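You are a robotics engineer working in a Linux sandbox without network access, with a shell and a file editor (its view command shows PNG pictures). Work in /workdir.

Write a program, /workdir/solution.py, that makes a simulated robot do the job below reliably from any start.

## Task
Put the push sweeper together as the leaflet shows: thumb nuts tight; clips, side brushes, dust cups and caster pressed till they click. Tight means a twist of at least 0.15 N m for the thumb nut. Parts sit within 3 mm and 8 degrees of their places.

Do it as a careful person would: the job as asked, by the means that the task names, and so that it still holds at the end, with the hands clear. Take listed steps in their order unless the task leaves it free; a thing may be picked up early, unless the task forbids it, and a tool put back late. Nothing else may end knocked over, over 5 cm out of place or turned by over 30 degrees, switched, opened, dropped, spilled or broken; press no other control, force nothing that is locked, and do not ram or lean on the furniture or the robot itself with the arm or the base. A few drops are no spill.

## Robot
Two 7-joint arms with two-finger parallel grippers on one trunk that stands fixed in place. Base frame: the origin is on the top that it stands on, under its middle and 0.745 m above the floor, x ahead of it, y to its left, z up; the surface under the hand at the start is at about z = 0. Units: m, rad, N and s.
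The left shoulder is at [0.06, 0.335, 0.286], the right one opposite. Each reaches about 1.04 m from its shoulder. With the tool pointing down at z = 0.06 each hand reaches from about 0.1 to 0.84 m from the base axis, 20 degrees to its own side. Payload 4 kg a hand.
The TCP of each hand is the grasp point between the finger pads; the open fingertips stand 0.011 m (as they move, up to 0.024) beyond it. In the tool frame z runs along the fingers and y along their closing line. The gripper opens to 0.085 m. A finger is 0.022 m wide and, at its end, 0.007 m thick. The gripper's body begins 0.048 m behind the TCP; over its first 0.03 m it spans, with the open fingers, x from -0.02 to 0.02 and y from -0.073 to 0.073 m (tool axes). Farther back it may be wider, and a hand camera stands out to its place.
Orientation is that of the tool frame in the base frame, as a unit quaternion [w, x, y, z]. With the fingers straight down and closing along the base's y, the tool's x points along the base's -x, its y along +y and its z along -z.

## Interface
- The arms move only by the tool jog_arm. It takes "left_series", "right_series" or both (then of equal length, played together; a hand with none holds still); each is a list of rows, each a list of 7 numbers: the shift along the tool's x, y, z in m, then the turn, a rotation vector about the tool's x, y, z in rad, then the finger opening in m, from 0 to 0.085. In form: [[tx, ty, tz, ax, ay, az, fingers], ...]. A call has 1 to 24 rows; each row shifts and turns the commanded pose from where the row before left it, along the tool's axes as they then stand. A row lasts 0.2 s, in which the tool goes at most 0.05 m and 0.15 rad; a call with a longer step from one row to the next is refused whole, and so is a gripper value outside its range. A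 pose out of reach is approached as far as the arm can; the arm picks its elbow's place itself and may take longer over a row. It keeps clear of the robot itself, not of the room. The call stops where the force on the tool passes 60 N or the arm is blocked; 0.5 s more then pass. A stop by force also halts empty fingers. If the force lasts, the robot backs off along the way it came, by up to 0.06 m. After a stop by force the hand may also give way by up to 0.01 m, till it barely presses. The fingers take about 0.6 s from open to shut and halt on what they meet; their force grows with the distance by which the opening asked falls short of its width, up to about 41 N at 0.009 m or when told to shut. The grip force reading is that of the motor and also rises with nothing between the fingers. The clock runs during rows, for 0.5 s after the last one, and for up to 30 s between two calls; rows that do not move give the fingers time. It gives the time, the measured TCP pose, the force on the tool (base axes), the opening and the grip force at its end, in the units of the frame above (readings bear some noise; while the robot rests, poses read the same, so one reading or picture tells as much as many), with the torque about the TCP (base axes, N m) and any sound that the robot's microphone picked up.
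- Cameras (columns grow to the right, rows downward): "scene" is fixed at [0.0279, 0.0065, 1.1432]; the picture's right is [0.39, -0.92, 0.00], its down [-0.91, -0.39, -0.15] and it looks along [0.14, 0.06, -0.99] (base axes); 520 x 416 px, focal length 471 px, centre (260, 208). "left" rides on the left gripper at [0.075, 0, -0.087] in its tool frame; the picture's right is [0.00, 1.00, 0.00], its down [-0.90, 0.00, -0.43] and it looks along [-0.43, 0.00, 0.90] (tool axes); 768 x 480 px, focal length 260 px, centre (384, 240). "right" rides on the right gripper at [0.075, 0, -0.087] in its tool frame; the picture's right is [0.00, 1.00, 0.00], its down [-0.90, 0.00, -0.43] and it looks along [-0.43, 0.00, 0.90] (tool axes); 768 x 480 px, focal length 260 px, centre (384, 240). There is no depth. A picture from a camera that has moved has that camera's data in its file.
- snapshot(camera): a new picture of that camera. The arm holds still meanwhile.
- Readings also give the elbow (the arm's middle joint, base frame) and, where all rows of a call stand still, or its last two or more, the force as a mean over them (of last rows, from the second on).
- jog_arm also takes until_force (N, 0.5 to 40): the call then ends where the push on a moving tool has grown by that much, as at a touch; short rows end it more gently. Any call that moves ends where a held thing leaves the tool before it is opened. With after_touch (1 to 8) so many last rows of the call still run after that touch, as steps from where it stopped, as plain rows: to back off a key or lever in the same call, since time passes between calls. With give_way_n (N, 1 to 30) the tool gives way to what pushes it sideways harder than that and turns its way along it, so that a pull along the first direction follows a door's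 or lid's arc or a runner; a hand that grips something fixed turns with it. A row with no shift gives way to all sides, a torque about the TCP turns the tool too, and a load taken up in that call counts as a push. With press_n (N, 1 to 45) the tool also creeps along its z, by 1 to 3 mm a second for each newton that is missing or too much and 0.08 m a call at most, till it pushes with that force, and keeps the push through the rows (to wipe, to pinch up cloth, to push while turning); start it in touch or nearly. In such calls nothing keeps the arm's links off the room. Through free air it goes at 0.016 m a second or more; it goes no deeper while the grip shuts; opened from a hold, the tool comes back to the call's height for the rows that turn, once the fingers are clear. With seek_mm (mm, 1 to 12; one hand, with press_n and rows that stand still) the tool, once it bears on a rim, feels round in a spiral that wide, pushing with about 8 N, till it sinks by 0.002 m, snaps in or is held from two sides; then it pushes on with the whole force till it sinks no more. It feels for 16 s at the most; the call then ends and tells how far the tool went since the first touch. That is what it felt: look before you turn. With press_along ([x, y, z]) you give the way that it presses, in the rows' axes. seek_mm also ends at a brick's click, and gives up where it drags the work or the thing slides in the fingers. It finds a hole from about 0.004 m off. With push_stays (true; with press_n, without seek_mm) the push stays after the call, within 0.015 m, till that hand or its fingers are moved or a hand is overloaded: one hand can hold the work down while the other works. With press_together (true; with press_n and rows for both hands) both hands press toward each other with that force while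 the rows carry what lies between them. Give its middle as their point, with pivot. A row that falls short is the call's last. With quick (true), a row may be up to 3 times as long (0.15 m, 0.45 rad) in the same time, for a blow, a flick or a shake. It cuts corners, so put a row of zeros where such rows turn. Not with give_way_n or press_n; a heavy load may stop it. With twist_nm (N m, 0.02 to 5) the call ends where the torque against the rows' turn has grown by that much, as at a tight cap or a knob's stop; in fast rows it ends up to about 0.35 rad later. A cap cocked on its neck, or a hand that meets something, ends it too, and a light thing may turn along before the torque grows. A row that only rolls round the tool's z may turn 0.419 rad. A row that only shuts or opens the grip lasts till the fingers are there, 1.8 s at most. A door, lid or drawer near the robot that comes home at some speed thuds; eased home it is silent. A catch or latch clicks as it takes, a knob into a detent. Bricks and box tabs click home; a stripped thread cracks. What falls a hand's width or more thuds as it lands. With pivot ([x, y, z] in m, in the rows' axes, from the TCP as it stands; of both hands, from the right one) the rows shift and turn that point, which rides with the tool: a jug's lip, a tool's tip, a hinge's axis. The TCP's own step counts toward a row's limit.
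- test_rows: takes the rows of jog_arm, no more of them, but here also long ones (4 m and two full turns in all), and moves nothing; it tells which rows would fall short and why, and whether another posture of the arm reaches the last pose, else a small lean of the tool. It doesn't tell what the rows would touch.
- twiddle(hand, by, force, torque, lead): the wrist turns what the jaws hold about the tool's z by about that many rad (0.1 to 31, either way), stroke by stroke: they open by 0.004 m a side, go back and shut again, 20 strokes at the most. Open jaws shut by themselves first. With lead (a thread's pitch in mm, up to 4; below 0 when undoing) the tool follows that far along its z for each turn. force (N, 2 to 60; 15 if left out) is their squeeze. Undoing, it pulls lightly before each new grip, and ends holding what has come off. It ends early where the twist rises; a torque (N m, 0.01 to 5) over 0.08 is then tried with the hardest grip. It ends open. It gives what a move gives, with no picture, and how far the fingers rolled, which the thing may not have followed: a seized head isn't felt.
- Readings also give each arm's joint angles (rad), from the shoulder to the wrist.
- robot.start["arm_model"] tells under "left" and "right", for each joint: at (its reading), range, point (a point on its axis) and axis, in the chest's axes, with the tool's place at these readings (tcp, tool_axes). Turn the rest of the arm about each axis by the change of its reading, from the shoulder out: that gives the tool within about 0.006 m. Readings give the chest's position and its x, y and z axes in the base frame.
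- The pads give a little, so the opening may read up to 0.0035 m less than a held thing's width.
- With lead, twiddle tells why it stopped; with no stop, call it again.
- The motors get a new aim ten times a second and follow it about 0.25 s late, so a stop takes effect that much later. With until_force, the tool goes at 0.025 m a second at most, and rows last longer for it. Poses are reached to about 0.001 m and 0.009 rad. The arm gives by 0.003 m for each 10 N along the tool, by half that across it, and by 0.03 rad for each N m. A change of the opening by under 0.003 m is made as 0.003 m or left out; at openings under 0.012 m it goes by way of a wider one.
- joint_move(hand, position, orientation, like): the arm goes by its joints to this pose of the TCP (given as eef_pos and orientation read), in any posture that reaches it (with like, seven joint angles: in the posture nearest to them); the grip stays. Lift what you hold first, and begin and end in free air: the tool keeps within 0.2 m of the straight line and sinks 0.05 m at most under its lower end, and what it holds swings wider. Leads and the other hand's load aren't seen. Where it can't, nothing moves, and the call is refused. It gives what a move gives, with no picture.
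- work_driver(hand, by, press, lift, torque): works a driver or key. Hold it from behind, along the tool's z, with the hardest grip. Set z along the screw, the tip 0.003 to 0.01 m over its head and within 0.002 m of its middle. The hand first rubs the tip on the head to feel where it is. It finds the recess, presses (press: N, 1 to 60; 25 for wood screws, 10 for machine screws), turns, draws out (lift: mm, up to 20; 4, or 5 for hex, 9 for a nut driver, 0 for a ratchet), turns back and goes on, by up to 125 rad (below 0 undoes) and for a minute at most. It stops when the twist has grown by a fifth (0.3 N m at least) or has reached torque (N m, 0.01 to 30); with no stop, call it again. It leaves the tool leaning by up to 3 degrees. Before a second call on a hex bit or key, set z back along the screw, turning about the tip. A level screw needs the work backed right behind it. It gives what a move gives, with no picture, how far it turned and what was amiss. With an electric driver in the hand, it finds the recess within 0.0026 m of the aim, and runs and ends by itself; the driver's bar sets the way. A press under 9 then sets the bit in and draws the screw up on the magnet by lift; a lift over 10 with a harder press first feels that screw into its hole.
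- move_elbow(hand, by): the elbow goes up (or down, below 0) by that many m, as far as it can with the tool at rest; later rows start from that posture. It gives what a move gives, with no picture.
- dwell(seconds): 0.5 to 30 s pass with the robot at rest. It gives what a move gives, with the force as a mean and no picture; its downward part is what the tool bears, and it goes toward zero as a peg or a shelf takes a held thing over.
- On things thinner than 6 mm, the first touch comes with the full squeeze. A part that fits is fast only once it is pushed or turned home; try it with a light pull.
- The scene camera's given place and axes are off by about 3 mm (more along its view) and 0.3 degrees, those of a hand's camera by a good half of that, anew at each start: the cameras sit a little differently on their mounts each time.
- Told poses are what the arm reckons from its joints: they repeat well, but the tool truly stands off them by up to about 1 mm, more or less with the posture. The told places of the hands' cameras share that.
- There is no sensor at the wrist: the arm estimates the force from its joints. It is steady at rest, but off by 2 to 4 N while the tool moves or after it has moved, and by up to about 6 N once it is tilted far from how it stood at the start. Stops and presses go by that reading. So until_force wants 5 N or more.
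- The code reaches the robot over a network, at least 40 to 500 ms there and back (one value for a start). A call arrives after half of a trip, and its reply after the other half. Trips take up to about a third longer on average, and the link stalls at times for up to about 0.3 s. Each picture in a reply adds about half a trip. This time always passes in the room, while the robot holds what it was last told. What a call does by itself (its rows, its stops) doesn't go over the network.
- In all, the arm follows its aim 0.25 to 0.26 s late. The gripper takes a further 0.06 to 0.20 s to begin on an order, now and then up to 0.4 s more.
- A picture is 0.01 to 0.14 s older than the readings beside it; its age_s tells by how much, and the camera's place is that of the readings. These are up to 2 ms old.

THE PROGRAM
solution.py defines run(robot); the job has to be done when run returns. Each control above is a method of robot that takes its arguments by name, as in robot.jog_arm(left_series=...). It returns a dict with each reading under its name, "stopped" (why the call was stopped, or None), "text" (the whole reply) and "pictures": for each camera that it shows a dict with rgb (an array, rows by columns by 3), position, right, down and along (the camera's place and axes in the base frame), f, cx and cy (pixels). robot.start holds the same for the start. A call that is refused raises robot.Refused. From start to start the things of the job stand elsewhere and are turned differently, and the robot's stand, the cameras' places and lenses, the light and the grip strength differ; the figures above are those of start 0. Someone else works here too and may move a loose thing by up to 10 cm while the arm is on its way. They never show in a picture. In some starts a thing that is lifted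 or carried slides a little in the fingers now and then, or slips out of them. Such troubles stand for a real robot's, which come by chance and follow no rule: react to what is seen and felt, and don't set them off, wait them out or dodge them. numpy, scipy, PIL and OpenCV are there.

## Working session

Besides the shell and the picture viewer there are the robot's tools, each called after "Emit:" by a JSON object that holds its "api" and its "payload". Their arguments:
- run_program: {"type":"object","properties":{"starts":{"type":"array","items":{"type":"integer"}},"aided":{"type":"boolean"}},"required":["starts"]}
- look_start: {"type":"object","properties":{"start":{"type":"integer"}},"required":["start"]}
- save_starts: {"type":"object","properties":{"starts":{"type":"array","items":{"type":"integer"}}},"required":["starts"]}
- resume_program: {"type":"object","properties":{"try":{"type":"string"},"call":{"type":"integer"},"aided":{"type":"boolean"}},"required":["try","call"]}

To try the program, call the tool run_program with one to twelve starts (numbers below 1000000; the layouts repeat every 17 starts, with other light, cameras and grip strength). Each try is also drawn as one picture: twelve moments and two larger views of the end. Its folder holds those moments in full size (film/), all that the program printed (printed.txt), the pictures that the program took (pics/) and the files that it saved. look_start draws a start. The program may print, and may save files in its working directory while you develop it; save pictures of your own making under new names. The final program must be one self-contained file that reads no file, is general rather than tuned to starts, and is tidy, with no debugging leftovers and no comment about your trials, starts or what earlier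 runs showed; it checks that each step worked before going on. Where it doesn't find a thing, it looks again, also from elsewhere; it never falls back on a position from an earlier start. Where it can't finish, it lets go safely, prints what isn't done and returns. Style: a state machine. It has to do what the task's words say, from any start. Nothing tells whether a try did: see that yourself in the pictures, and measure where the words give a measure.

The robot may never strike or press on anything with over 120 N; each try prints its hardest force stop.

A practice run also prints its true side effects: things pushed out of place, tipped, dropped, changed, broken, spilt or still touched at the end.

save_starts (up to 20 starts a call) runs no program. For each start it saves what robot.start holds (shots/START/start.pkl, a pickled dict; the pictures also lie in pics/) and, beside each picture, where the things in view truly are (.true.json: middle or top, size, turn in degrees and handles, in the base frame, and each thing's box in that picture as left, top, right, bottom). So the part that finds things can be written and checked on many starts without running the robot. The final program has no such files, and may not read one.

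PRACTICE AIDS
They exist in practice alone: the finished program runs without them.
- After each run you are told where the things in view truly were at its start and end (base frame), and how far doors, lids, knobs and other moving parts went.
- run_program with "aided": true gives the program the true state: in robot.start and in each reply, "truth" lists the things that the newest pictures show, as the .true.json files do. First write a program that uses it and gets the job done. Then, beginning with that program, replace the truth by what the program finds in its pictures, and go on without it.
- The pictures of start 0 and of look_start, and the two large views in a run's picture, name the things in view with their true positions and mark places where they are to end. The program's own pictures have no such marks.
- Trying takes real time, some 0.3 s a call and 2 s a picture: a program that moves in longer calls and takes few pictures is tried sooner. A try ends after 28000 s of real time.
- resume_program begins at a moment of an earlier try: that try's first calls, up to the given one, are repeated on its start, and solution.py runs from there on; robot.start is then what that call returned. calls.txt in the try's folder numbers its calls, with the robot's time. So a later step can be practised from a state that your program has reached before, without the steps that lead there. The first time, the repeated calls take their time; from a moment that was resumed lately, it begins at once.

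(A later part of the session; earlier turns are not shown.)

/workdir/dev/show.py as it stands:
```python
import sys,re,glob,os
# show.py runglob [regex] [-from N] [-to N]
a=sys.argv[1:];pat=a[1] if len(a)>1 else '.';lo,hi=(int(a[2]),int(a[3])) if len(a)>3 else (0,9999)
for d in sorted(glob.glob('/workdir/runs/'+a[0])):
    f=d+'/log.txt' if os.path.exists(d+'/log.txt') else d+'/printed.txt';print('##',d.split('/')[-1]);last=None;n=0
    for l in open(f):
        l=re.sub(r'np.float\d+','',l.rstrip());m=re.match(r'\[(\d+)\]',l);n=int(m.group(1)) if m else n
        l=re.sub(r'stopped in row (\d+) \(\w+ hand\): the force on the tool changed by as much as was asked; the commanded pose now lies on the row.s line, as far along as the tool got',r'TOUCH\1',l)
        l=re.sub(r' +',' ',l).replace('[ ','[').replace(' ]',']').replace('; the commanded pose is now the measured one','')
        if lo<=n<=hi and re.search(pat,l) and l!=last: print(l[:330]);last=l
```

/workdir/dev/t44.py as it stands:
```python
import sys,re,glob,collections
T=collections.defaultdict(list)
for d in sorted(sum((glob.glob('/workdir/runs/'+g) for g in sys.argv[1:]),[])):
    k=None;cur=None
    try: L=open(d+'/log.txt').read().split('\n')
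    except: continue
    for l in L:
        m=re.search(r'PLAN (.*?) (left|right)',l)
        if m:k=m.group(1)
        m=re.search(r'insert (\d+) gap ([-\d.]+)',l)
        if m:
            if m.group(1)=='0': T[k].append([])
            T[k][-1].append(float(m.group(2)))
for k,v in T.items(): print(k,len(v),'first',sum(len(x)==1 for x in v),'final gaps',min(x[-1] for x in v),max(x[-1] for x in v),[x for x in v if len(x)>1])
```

Emit:
{"api": "run_program", "payload": {"starts": [38,57,42,43,44,45]}}

```text
start 38: the program ran to its end; ended at 2052 s after 1269 calls; force stops 0; side effects: none; picture: runs/021_start38/film.png
truly, at the start (base frame, m): sweeper shell middle [0.268, -0.048, 0.023], turned -87.0 degrees; small gear middle [0.327, 0.344, 0.01], turned 80.0 degrees; middle gear middle [0.416, 0.303, 0.01], turned 125.0 degrees; large gear middle [0.162, 0.418, 0.019], turned -177.0 degrees; sweeper wheel middle [0.451, -0.395, 0.033], turned -90.0 degrees; small gear middle [0.334, -0.247, 0.01], turned -58.0 degrees; middle gear middle [0.129, -0.241, 0.01], turned -180.0 degrees; large gear middle [0.046, -0.463, 0.019], turned -178.0 degrees; sweeper wheel middle [0.449, -0.448, 0.033], turned -90.0 degrees; brush roller middle [0.451, -0.289, 0.033], turned -90.0 degrees; lint comb middle [0.316, 0.226, 0.019], turned 23.0 degrees; gear cover middle [0.46, -0.071, 0.013], turned -94.0 degrees; axle clip middle [0.433, 0.245, 0.008], turned -162.0 degrees; dust cup middle [0.339, 0.144, 0.017], turned -15.0 degrees; thumb nut middle [0.26, 0.169, 0.008], turned -156.0 degrees; side brush middle [0.455, 0.124, 0.009], turned 12.0 degrees
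truly, at the end (base frame, m): sweeper shell middle [0.264, -0.045, 0.023], turned -89.0 degrees; small gear middle [0.268, 0.045, 0.021], turned 31.0 degrees; middle gear middle [0.291, 0.032, 0.021], turned -127.0 degrees; large gear middle [0.323, 0.043, 0.03], turned -84.0 degrees; sweeper wheel middle [0.243, 0.066, 0.031], turned -89.0 degrees; small gear middle [0.272, -0.134, 0.021], turned 115.0 degrees; middle gear middle [0.294, -0.12, 0.021], turned -148.0 degrees; large gear middle [0.327, -0.13, 0.03], turned 28.0 degrees; sweeper wheel middle [0.247, -0.157, 0.031], turned -89.0 degrees; brush roller middle [0.246, -0.046, 0.031], turned 91.0 degrees; lint comb middle [0.28, -0.045, 0.023], turned 91.0 degrees; gear cover middle [0.325, -0.044, 0.034], turned -89.0 degrees; axle clip middle [0.244, 0.039, 0.037], turned 91.0 degrees; dust cup middle [0.197, -0.111, 0.021], turned -89.0 degrees; thumb nut middle [0.325, -0.017, 0.045], turned 24.0 degrees; side brush middle [0.332, 0.045, 0.047], turned -75.0 degrees
1 msgs: the sweeper is put together cpu 190

start 57: the program ran to its end; ended at 4644 s after 4195 calls; force stops 0; side effects: none; picture: runs/021_start57/film.png
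truly, at the start (base frame, m): sweeper shell middle [0.249, -0.13, 0.023], turned -48.0 degrees; small gear middle [0.253, 0.082, 0.01], turned -37.0 degrees; middle gear middle [0.125, -0.27, 0.01], turned -69.0 degrees; large gear middle [0.048, -0.18, 0.019], turned -124.0 degrees; sweeper wheel middle [0.609, -0.244, 0.033], turned -45.0 degrees; small gear middle [0.525, -0.25, 0.01], turned -5.0 degrees; middle gear middle [0.423, -0.256, 0.01], turned -127.0 degrees; large gear middle [0.528, -0.51, 0.019], turned -115.0 degrees; sweeper wheel middle [0.646, -0.282, 0.033], turned -45.0 degrees; brush roller middle [0.534, -0.169, 0.033], turned -45.0 degrees; lint comb middle [0.073, 0.158, 0.019], turned 60.0 degrees; gear cover middle [0.369, -0.018, 0.013], turned -45.0 degrees; axle clip middle [-0.005, 0.188, 0.008], turned -169.0 degrees; dust cup middle [0.11, 0.065, 0.017], turned 56.0 degrees; thumb nut middle [-0.136, -0.019, 0.008], turned -176.0 degrees; side brush middle [0.223, 0.256, 0.009], turned -33.0 degrees
truly, at the end (base frame, m): sweeper shell middle [0.181, -0.157, 0.023], turned -69.0 degrees; small gear middle [0.219, -0.238, 0.021], turned -127.0 degrees; middle gear middle [0.18, -0.075, 0.021], turned 66.0 degrees; sweeper wheel middle [0.124, -0.058, 0.031], turned -69.0 degrees; small gear middle [0.155, -0.07, 0.021], turned 11.0 degrees; middle gear middle [0.235, -0.217, 0.021], turned 148.0 degrees; large gear middle [0.269, -0.216, 0.03], turned -128.0 degrees; sweeper wheel middle [0.204, -0.268, 0.031], turned 111.0 degrees; brush roller middle [0.164, -0.164, 0.031], turned -69.0 degrees; lint comb middle [0.196, -0.15, 0.023], turned 111.0 degrees; gear cover middle [0.238, -0.135, 0.035], turned -69.0 degrees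; axle clip middle [0.194, -0.242, 0.037], turned -69.0 degrees; dust cup middle [0.11, 0.065, 0.017], turned 56.0 degrees; thumb nut middle [-0.136, -0.019, 0.008], turned -176.0 degrees; side brush middle [0.223, 0.256, 0.009], turned -33.0 degrees; axle clip middle [0.133, -0.084, 0.037], turned 112.0 degrees
35 msgs: SEARCH: the left arm finds no free way | CHOOSE: the left arm finds no free way | SEARCH: there is no room to take a look | not done: thumb nut (1), side brush (2), caster (1), dust cup (2) cpu 311

start 42: the program ran to its end; ended at 2319 s after 1383 calls; force stops 0; side effects: none; picture: runs/021_start42/film.png
truly, at the start (base frame, m): sweeper shell middle [0.244, 0.1, 0.023], turned -90.0 degrees; small gear middle [0.148, 0.296, 0.01], turned -161.0 degrees; sweeper wheel middle [0.401, -0.245, 0.033], turned -90.0 degrees; small gear middle [0.599, -0.168, 0.01], turned -110.0 degrees; middle gear middle [0.065, -0.086, 0.01], turned -148.0 degrees; large gear middle [0.282, -0.094, 0.019], turned -107.0 degrees; sweeper wheel middle [0.399, -0.298, 0.033], turned -90.0 degrees; brush roller middle [0.401, -0.139, 0.033], turned -90.0 degrees; lint comb middle [0.249, 0.289, 0.019], turned 27.0 degrees; gear cover middle [0.387, 0.099, 0.013], turned -89.0 degrees; axle clip middle [0.06, 0.181, 0.008], turned 126.0 degrees; dust cup middle [0.345, 0.441, 0.017], turned 79.0 degrees; thumb nut middle [0.162, 0.347, 0.008], turned -7.0 degrees; side brush middle [0.385, 0.601, 0.009], turned 15.0 degrees; axle clip middle [0.084, -0.151, 0.008], turned 19.0 degrees; dust cup middle [0.281, -0.279, 0.017], turned -92.0 degrees
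truly, at the end (base frame, m): sweeper shell middle [0.239, 0.115, 0.023], turned -92.0 degrees; small gear middle [0.249, 0.204, 0.021], turned -106.0 degrees; middle gear middle [0.27, 0.19, 0.021], turned 115.0 degrees; sweeper wheel middle [0.224, 0.227, 0.031], turned -92.0 degrees; small gear middle [0.242, 0.024, 0.021], turned -149.0 degrees; middle gear middle [0.265, 0.038, 0.021], turned -65.0 degrees; sweeper wheel middle [0.216, 0.003, 0.031], turned -92.0 degrees; brush roller middle [0.22, 0.116, 0.031], turned 88.0 degrees; lint comb middle [0.255, 0.114, 0.023], turned 88.0 degrees; gear cover middle [0.3, 0.112, 0.034], turned 88.0 degrees; axle clip middle [0.223, 0.2, 0.037], turned -92.0 degrees; dust cup middle [0.173, 0.182, 0.021], turned -92.0 degrees; thumb nut middle [0.301, 0.139, 0.045], turned -10.0 degrees; side brush middle [0.291, 0.02, 0.047], turned 134.0 degrees; axle clip middle [0.217, 0.031, 0.037], turned 88.0 degrees; dust cup middle [0.168, 0.053, 0.021], turned -92.0 degrees
3 msgs: APPROACH: the left hand falls short of its aim | the sweeper is put together cpu 192

start 43: the program ran to its end; ended at 2253 s after 1179 calls; force stops 0; side effects: none; picture: runs/021_start43/film.png
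truly, at the start (base frame, m): sweeper shell middle [0.297, -0.055, 0.023], turned -89.0 degrees; small gear middle [0.036, 0.168, 0.01], turned 11.0 degrees; middle gear middle [0.252, 0.209, 0.01], turned 149.0 degrees; large gear middle [0.17, 0.285, 0.019], turned 43.0 degrees; sweeper wheel middle [0.438, -0.375, 0.033], turned -90.0 degrees; small gear middle [0.361, -0.238, 0.01], turned -108.0 degrees; middle gear middle [0.555, -0.334, 0.01], turned -22.0 degrees; large gear middle [0.153, -0.069, 0.019], turned -108.0 degrees; sweeper wheel middle [0.436, -0.428, 0.033], turned -90.0 degrees; brush roller middle [0.439, -0.269, 0.033], turned -90.0 degrees; lint comb middle [0.359, 0.247, 0.019], turned -160.0 degrees; gear cover middle [0.45, -0.05, 0.013], turned -90.0 degrees; axle clip middle [0.228, 0.407, 0.008], turned 112.0 degrees; dust cup middle [0.416, 0.163, 0.017], turned -76.0 degrees; thumb nut middle [0.477, 0.317, 0.008], turned 43.0 degrees; side brush middle [0.336, 0.379, 0.009], turned 63.0 degrees
truly, at the end (base frame, m): sweeper shell middle [0.3, -0.056, 0.023], turned -92.0 degrees; small gear middle [0.308, 0.033, 0.021], turned 61.0 degrees; middle gear middle [0.33, 0.019, 0.021], turned -152.0 degrees; large gear middle [0.363, 0.028, 0.03], turned 141.0 degrees; sweeper wheel middle [0.277, -0.167, 0.031], turned -92.0 degrees; small gear middle [0.303, -0.147, 0.021], turned -120.0 degrees; middle gear middle [0.325, -0.133, 0.021], turned -57.0 degrees; large gear middle [0.358, -0.145, 0.03], turned -95.0 degrees; sweeper wheel middle [0.284, 0.056, 0.031], turned -92.0 degrees; brush roller middle [0.28, -0.056, 0.031], turned 88.0 degrees; lint comb middle [0.315, -0.057, 0.023], turned -92.0 degrees; gear cover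 middle [0.361, -0.058, 0.034], turned -92.0 degrees; axle clip middle [0.283, 0.029, 0.037], turned 88.0 degrees; dust cup middle [0.233, 0.01, 0.021], turned -92.0 degrees; thumb nut middle [0.362, -0.031, 0.045], turned -175.0 degrees; side brush middle [0.358, -0.136, 0.047], turned -3.0 degrees
3 msgs: GRASP: the large gear is no longer where it was | the side brush doesn't sit in its place | the sweeper is put together cpu 176

start 44: the program ran to its end; ended at 1980 s after 1126 calls; force stops 0; side effects: none; picture: runs/021_start44/film.png
truly, at the start (base frame, m): sweeper shell middle [0.294, -0.15, 0.023], turned -90.0 degrees; small gear middle [0.188, 0.217, 0.01], turned 171.0 degrees; middle gear middle [0.328, 0.37, 0.01], turned -154.0 degrees; large gear middle [0.221, 0.115, 0.019], turned 27.0 degrees; sweeper wheel middle [0.431, -0.469, 0.033], turned -92.0 degrees; small gear middle [0.532, -0.639, 0.01], turned 152.0 degrees; middle gear middle [0.331, -0.605, 0.01], turned 64.0 degrees; large gear middle [0.145, -0.547, 0.019], turned -20.0 degrees; sweeper wheel middle [0.428, -0.521, 0.033], turned -92.0 degrees; brush roller middle [0.436, -0.363, 0.033], turned -92.0 degrees; lint comb middle [0.297, 0.045, 0.019], turned 16.0 degrees; gear cover middle [0.443, -0.068, 0.013], turned -89.0 degrees; axle clip middle [0.394, 0.258, 0.008], turned 137.0 degrees; dust cup middle [0.117, -0.068, 0.017], turned -39.0 degrees; thumb nut middle [0.077, 0.059, 0.008], turned 111.0 degrees; side brush middle [0.557, 0.081, 0.009], turned 56.0 degrees
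truly, at the end (base frame, m): sweeper shell middle [0.292, -0.148, 0.023], turned -91.0 degrees; small gear middle [0.296, -0.238, 0.021], turned 162.0 degrees; middle gear middle [0.318, -0.224, 0.021], turned -69.0 degrees; large gear middle [0.351, -0.236, 0.03], turned -13.0 degrees; sweeper wheel middle [0.276, -0.034, 0.031], turned 88.0 degrees; small gear middle [0.3, -0.058, 0.021], turned -134.0 degrees; middle gear middle [0.322, -0.073, 0.021], turned -14.0 degrees; large gear middle [0.355, -0.063, 0.03], turned 49.0 degrees; sweeper wheel middle [0.27, -0.259, 0.031], turned -91.0 degrees; brush roller middle [0.273, -0.147, 0.031], turned -91.0 degrees; lint comb middle [0.307, -0.148, 0.023], turned -91.0 degrees; gear cover middle [0.353, -0.15, 0.034], turned 89.0 degrees; axle clip middle [0.271, -0.232, 0.037], turned 88.0 degrees; dust cup middle [0.225, -0.082, 0.021], turned -91.0 degrees; thumb nut middle [0.354, -0.122, 0.045], turned -130.0 degrees; side brush middle [0.346, -0.065, 0.047], turned 104.0 degrees
1 msgs: the sweeper is put together cpu 152

start 45: the program ran to its end; ended at 939 s after 439 calls; force stops 0; side effects: none; picture: runs/021_start45/film.png
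truly, at the start (base frame, m): sweeper shell middle [0.244, -0.1, 0.023], turned -90.0 degrees; small gear middle [0.163, 0.415, 0.01], turned 162.0 degrees; middle gear middle [0.039, -0.149, 0.01], turned 98.0 degrees; large gear middle [0.186, 0.156, 0.019], turned 16.0 degrees; sweeper wheel middle [0.401, -0.444, 0.033], turned -89.0 degrees; middle gear middle [0.108, -0.239, 0.01], turned 89.0 degrees; large gear middle [0.191, -0.406, 0.019], turned -65.0 degrees; sweeper wheel middle [0.401, -0.497, 0.033], turned -89.0 degrees; brush roller middle [0.399, -0.338, 0.033], turned -89.0 degrees; gear cover middle [0.387, -0.105, 0.013], turned -89.0 degrees; axle clip middle [0.006, 0.081, 0.008], turned 131.0 degrees; dust cup middle [0.302, 0.122, 0.017], turned 85.0 degrees; thumb nut middle [0.371, 0.088, 0.008], turned -19.0 degrees; side brush middle [0.484, 0.163, 0.009], turned 154.0 degrees; axle clip middle [0.27, -0.458, 0.008], turned -165.0 degrees; dust cup middle [0.21, -0.306, 0.017], turned 172.0 degrees
truly, at the end (base frame, m): sweeper shell middle [0.243, -0.1, 0.023], turned -89.0 degrees; small gear middle [0.25, -0.19, 0.021], turned -72.0 degrees; middle gear middle [0.271, -0.024, 0.021], turned -128.0 degrees; large gear middle [0.305, -0.186, 0.03], turned 75.0 degrees; sweeper wheel middle [0.401, -0.444, 0.033], turned -89.0 degrees; small gear middle [0.248, -0.01, 0.021], turned 152.0 degrees; middle gear middle [0.272, -0.175, 0.021], turned 63.0 degrees; large gear middle [0.303, -0.013, 0.03], turned 4.0 degrees; sweeper wheel middle [0.401, -0.497, 0.033], turned -89.0 degrees; brush roller middle [0.399, -0.338, 0.033], turned -89.0 degrees; lint comb middle [0.163, 0.299, 0.019], turned -123.0 degrees; gear cover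 middle [0.387, -0.105, 0.013], turned -89.0 degrees; axle clip middle [0.006, 0.081, 0.008], turned 131.0 degrees; dust cup middle [0.302, 0.122, 0.017], turned 85.0 degrees; thumb nut middle [0.371, 0.088, 0.008], turned -19.0 degrees; side brush middle [0.484, 0.163, 0.009], turned 154.0 degrees
19 msgs: CHOOSE: no grasp on the comb can be reached | not done: comb (1), roller (1), wheel (2), clip (2), cover (1), thumb  cpu 188
```

```bash
cd /workdir && python dev/show.py '021_start45' 'PLAN|!!|CHOOSE' | head -60; python dev/t44.py '021_*'
```

```text
## 021_start45
[43] CHOOSE 172.3
[43] PLAN small gear right 1.89 [0.006 0.09 0.011] [0.133 -0.514 0.01] w 14.0 lean 10 10
[74] CHOOSE 225.9
[74] PLAN small gear right 3.96 staged [0.161 0.414 0.01] w 14.0 lean 30 30
[103] CHOOSE 281.8
[103] PLAN small gear left 0.84 [0.006 -0.09 0.011] [0.22 0.09 0.01] w 14.0 lean 0 0
[133] CHOOSE 341.4
[133] PLAN middle gear left 0.98 [0.028 0.076 0.011] [0.039 -0.151 0.01] w 14.0 lean 10 10
[164] CHOOSE 408.0
[164] PLAN middle gear right 2.72 [0.028 -0.076 0.011] [0.108 -0.239 0.01] w 14.0 lean 30 30
[193] CHOOSE 454.3
[193] PLAN large gear right 0.63 [0.061 -0.087 0.011] [0.187 0.156 0.019] w 14.0 lean 10 10
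[221] CHOOSE 494.2
[221] PLAN large gear right 1.61 [0.061 0.087 0.011] [0.192 -0.403 0.019] w 14.0 lean 20 20
[249] CHOOSE 530.8
[249] !! CHOOSE: no grasp on the comb can be reached
[249] CHOOSE 530.8
[249] !! CHOOSE: no grasp on the comb can be reached
[249] CHOOSE 530.8
[259] CHOOSE 552.3
[259] !! CHOOSE: no grasp on the comb can be reached
[259] CHOOSE 552.3
[269] CHOOSE 573.1
[269] !! CHOOSE: no grasp on the comb can be reached
[269] CHOOSE 573.1
[277] CHOOSE 594.9
[277] !! CHOOSE: no grasp on the comb can be reached
[277] CHOOSE 594.9
[288] CHOOSE 619.1
[288] !! CHOOSE: no grasp on the comb can be reached
[288] CHOOSE 619.1
[302] CHOOSE 654.7
[302] !! CHOOSE: no grasp on the comb can be reached
[302] CHOOSE 654.7
[313] CHOOSE 676.7
[313] !! CHOOSE: no grasp on the comb can be reached
[313] CHOOSE 676.7
[324] CHOOSE 697.7
[324] !! CHOOSE: no grasp on the comb can be reached
[324] CHOOSE 697.7
[338] CHOOSE 725.0
[338] !! CHOOSE: no grasp on the comb can be reached
[338] CHOOSE 725.0
[353] CHOOSE 759.9
[353] !! CHOOSE: no grasp on the comb can be reached
[353] CHOOSE 759.9
[365] CHOOSE 793.9
[365] !! CHOOSE: no grasp on the comb can be reached
[365] CHOOSE 793.9
[377] CHOOSE 827.0
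[377] !! CHOOSE: no grasp on the comb can be reached
[377] CHOOSE 827.0
[387] CHOOSE 855.1
[387] !! CHOOSE: no grasp on the comb can be reached
[387] CHOOSE 855.1
[397] CHOOSE 875.9
[397] !! CHOOSE: no grasp on the comb can be reached
[397] CHOOSE 875.9
[405] CHOOSE 893.1
small gear 12 first 11 final gaps 0.3 1.1 [[15.0, 0.3]]
middle gear 12 first 12 final gaps 0.1 1.3 []
large gear 12 first 11 final gaps 0.3 1.3 [[15.8, 0.6]]
comb 5 first 5 final gaps 0.1 1.1 []
roller 5 first 5 final gaps 0.1 1.6 []
wheel 10 first 10 final gaps -0.3 1.5 []
clip 10 first 10 final gaps 0.7 1.9 []
cover 5 first 5 final gaps 0.6 1.5 []
thumb nut 9 first 9 final gaps 5.3 6.3 []
side brush 9 first 8 final gaps -0.4 1.5 [[6.7, 0.8]]
caster 4 first 3 final gaps 1.1 1.4 [[8.4, 8.2, 9.1, 1.4]]
dust cup 8 first 6 final gaps 1.3 2.1 [[9.8, 1.3], [5.8, 1.9]]
```

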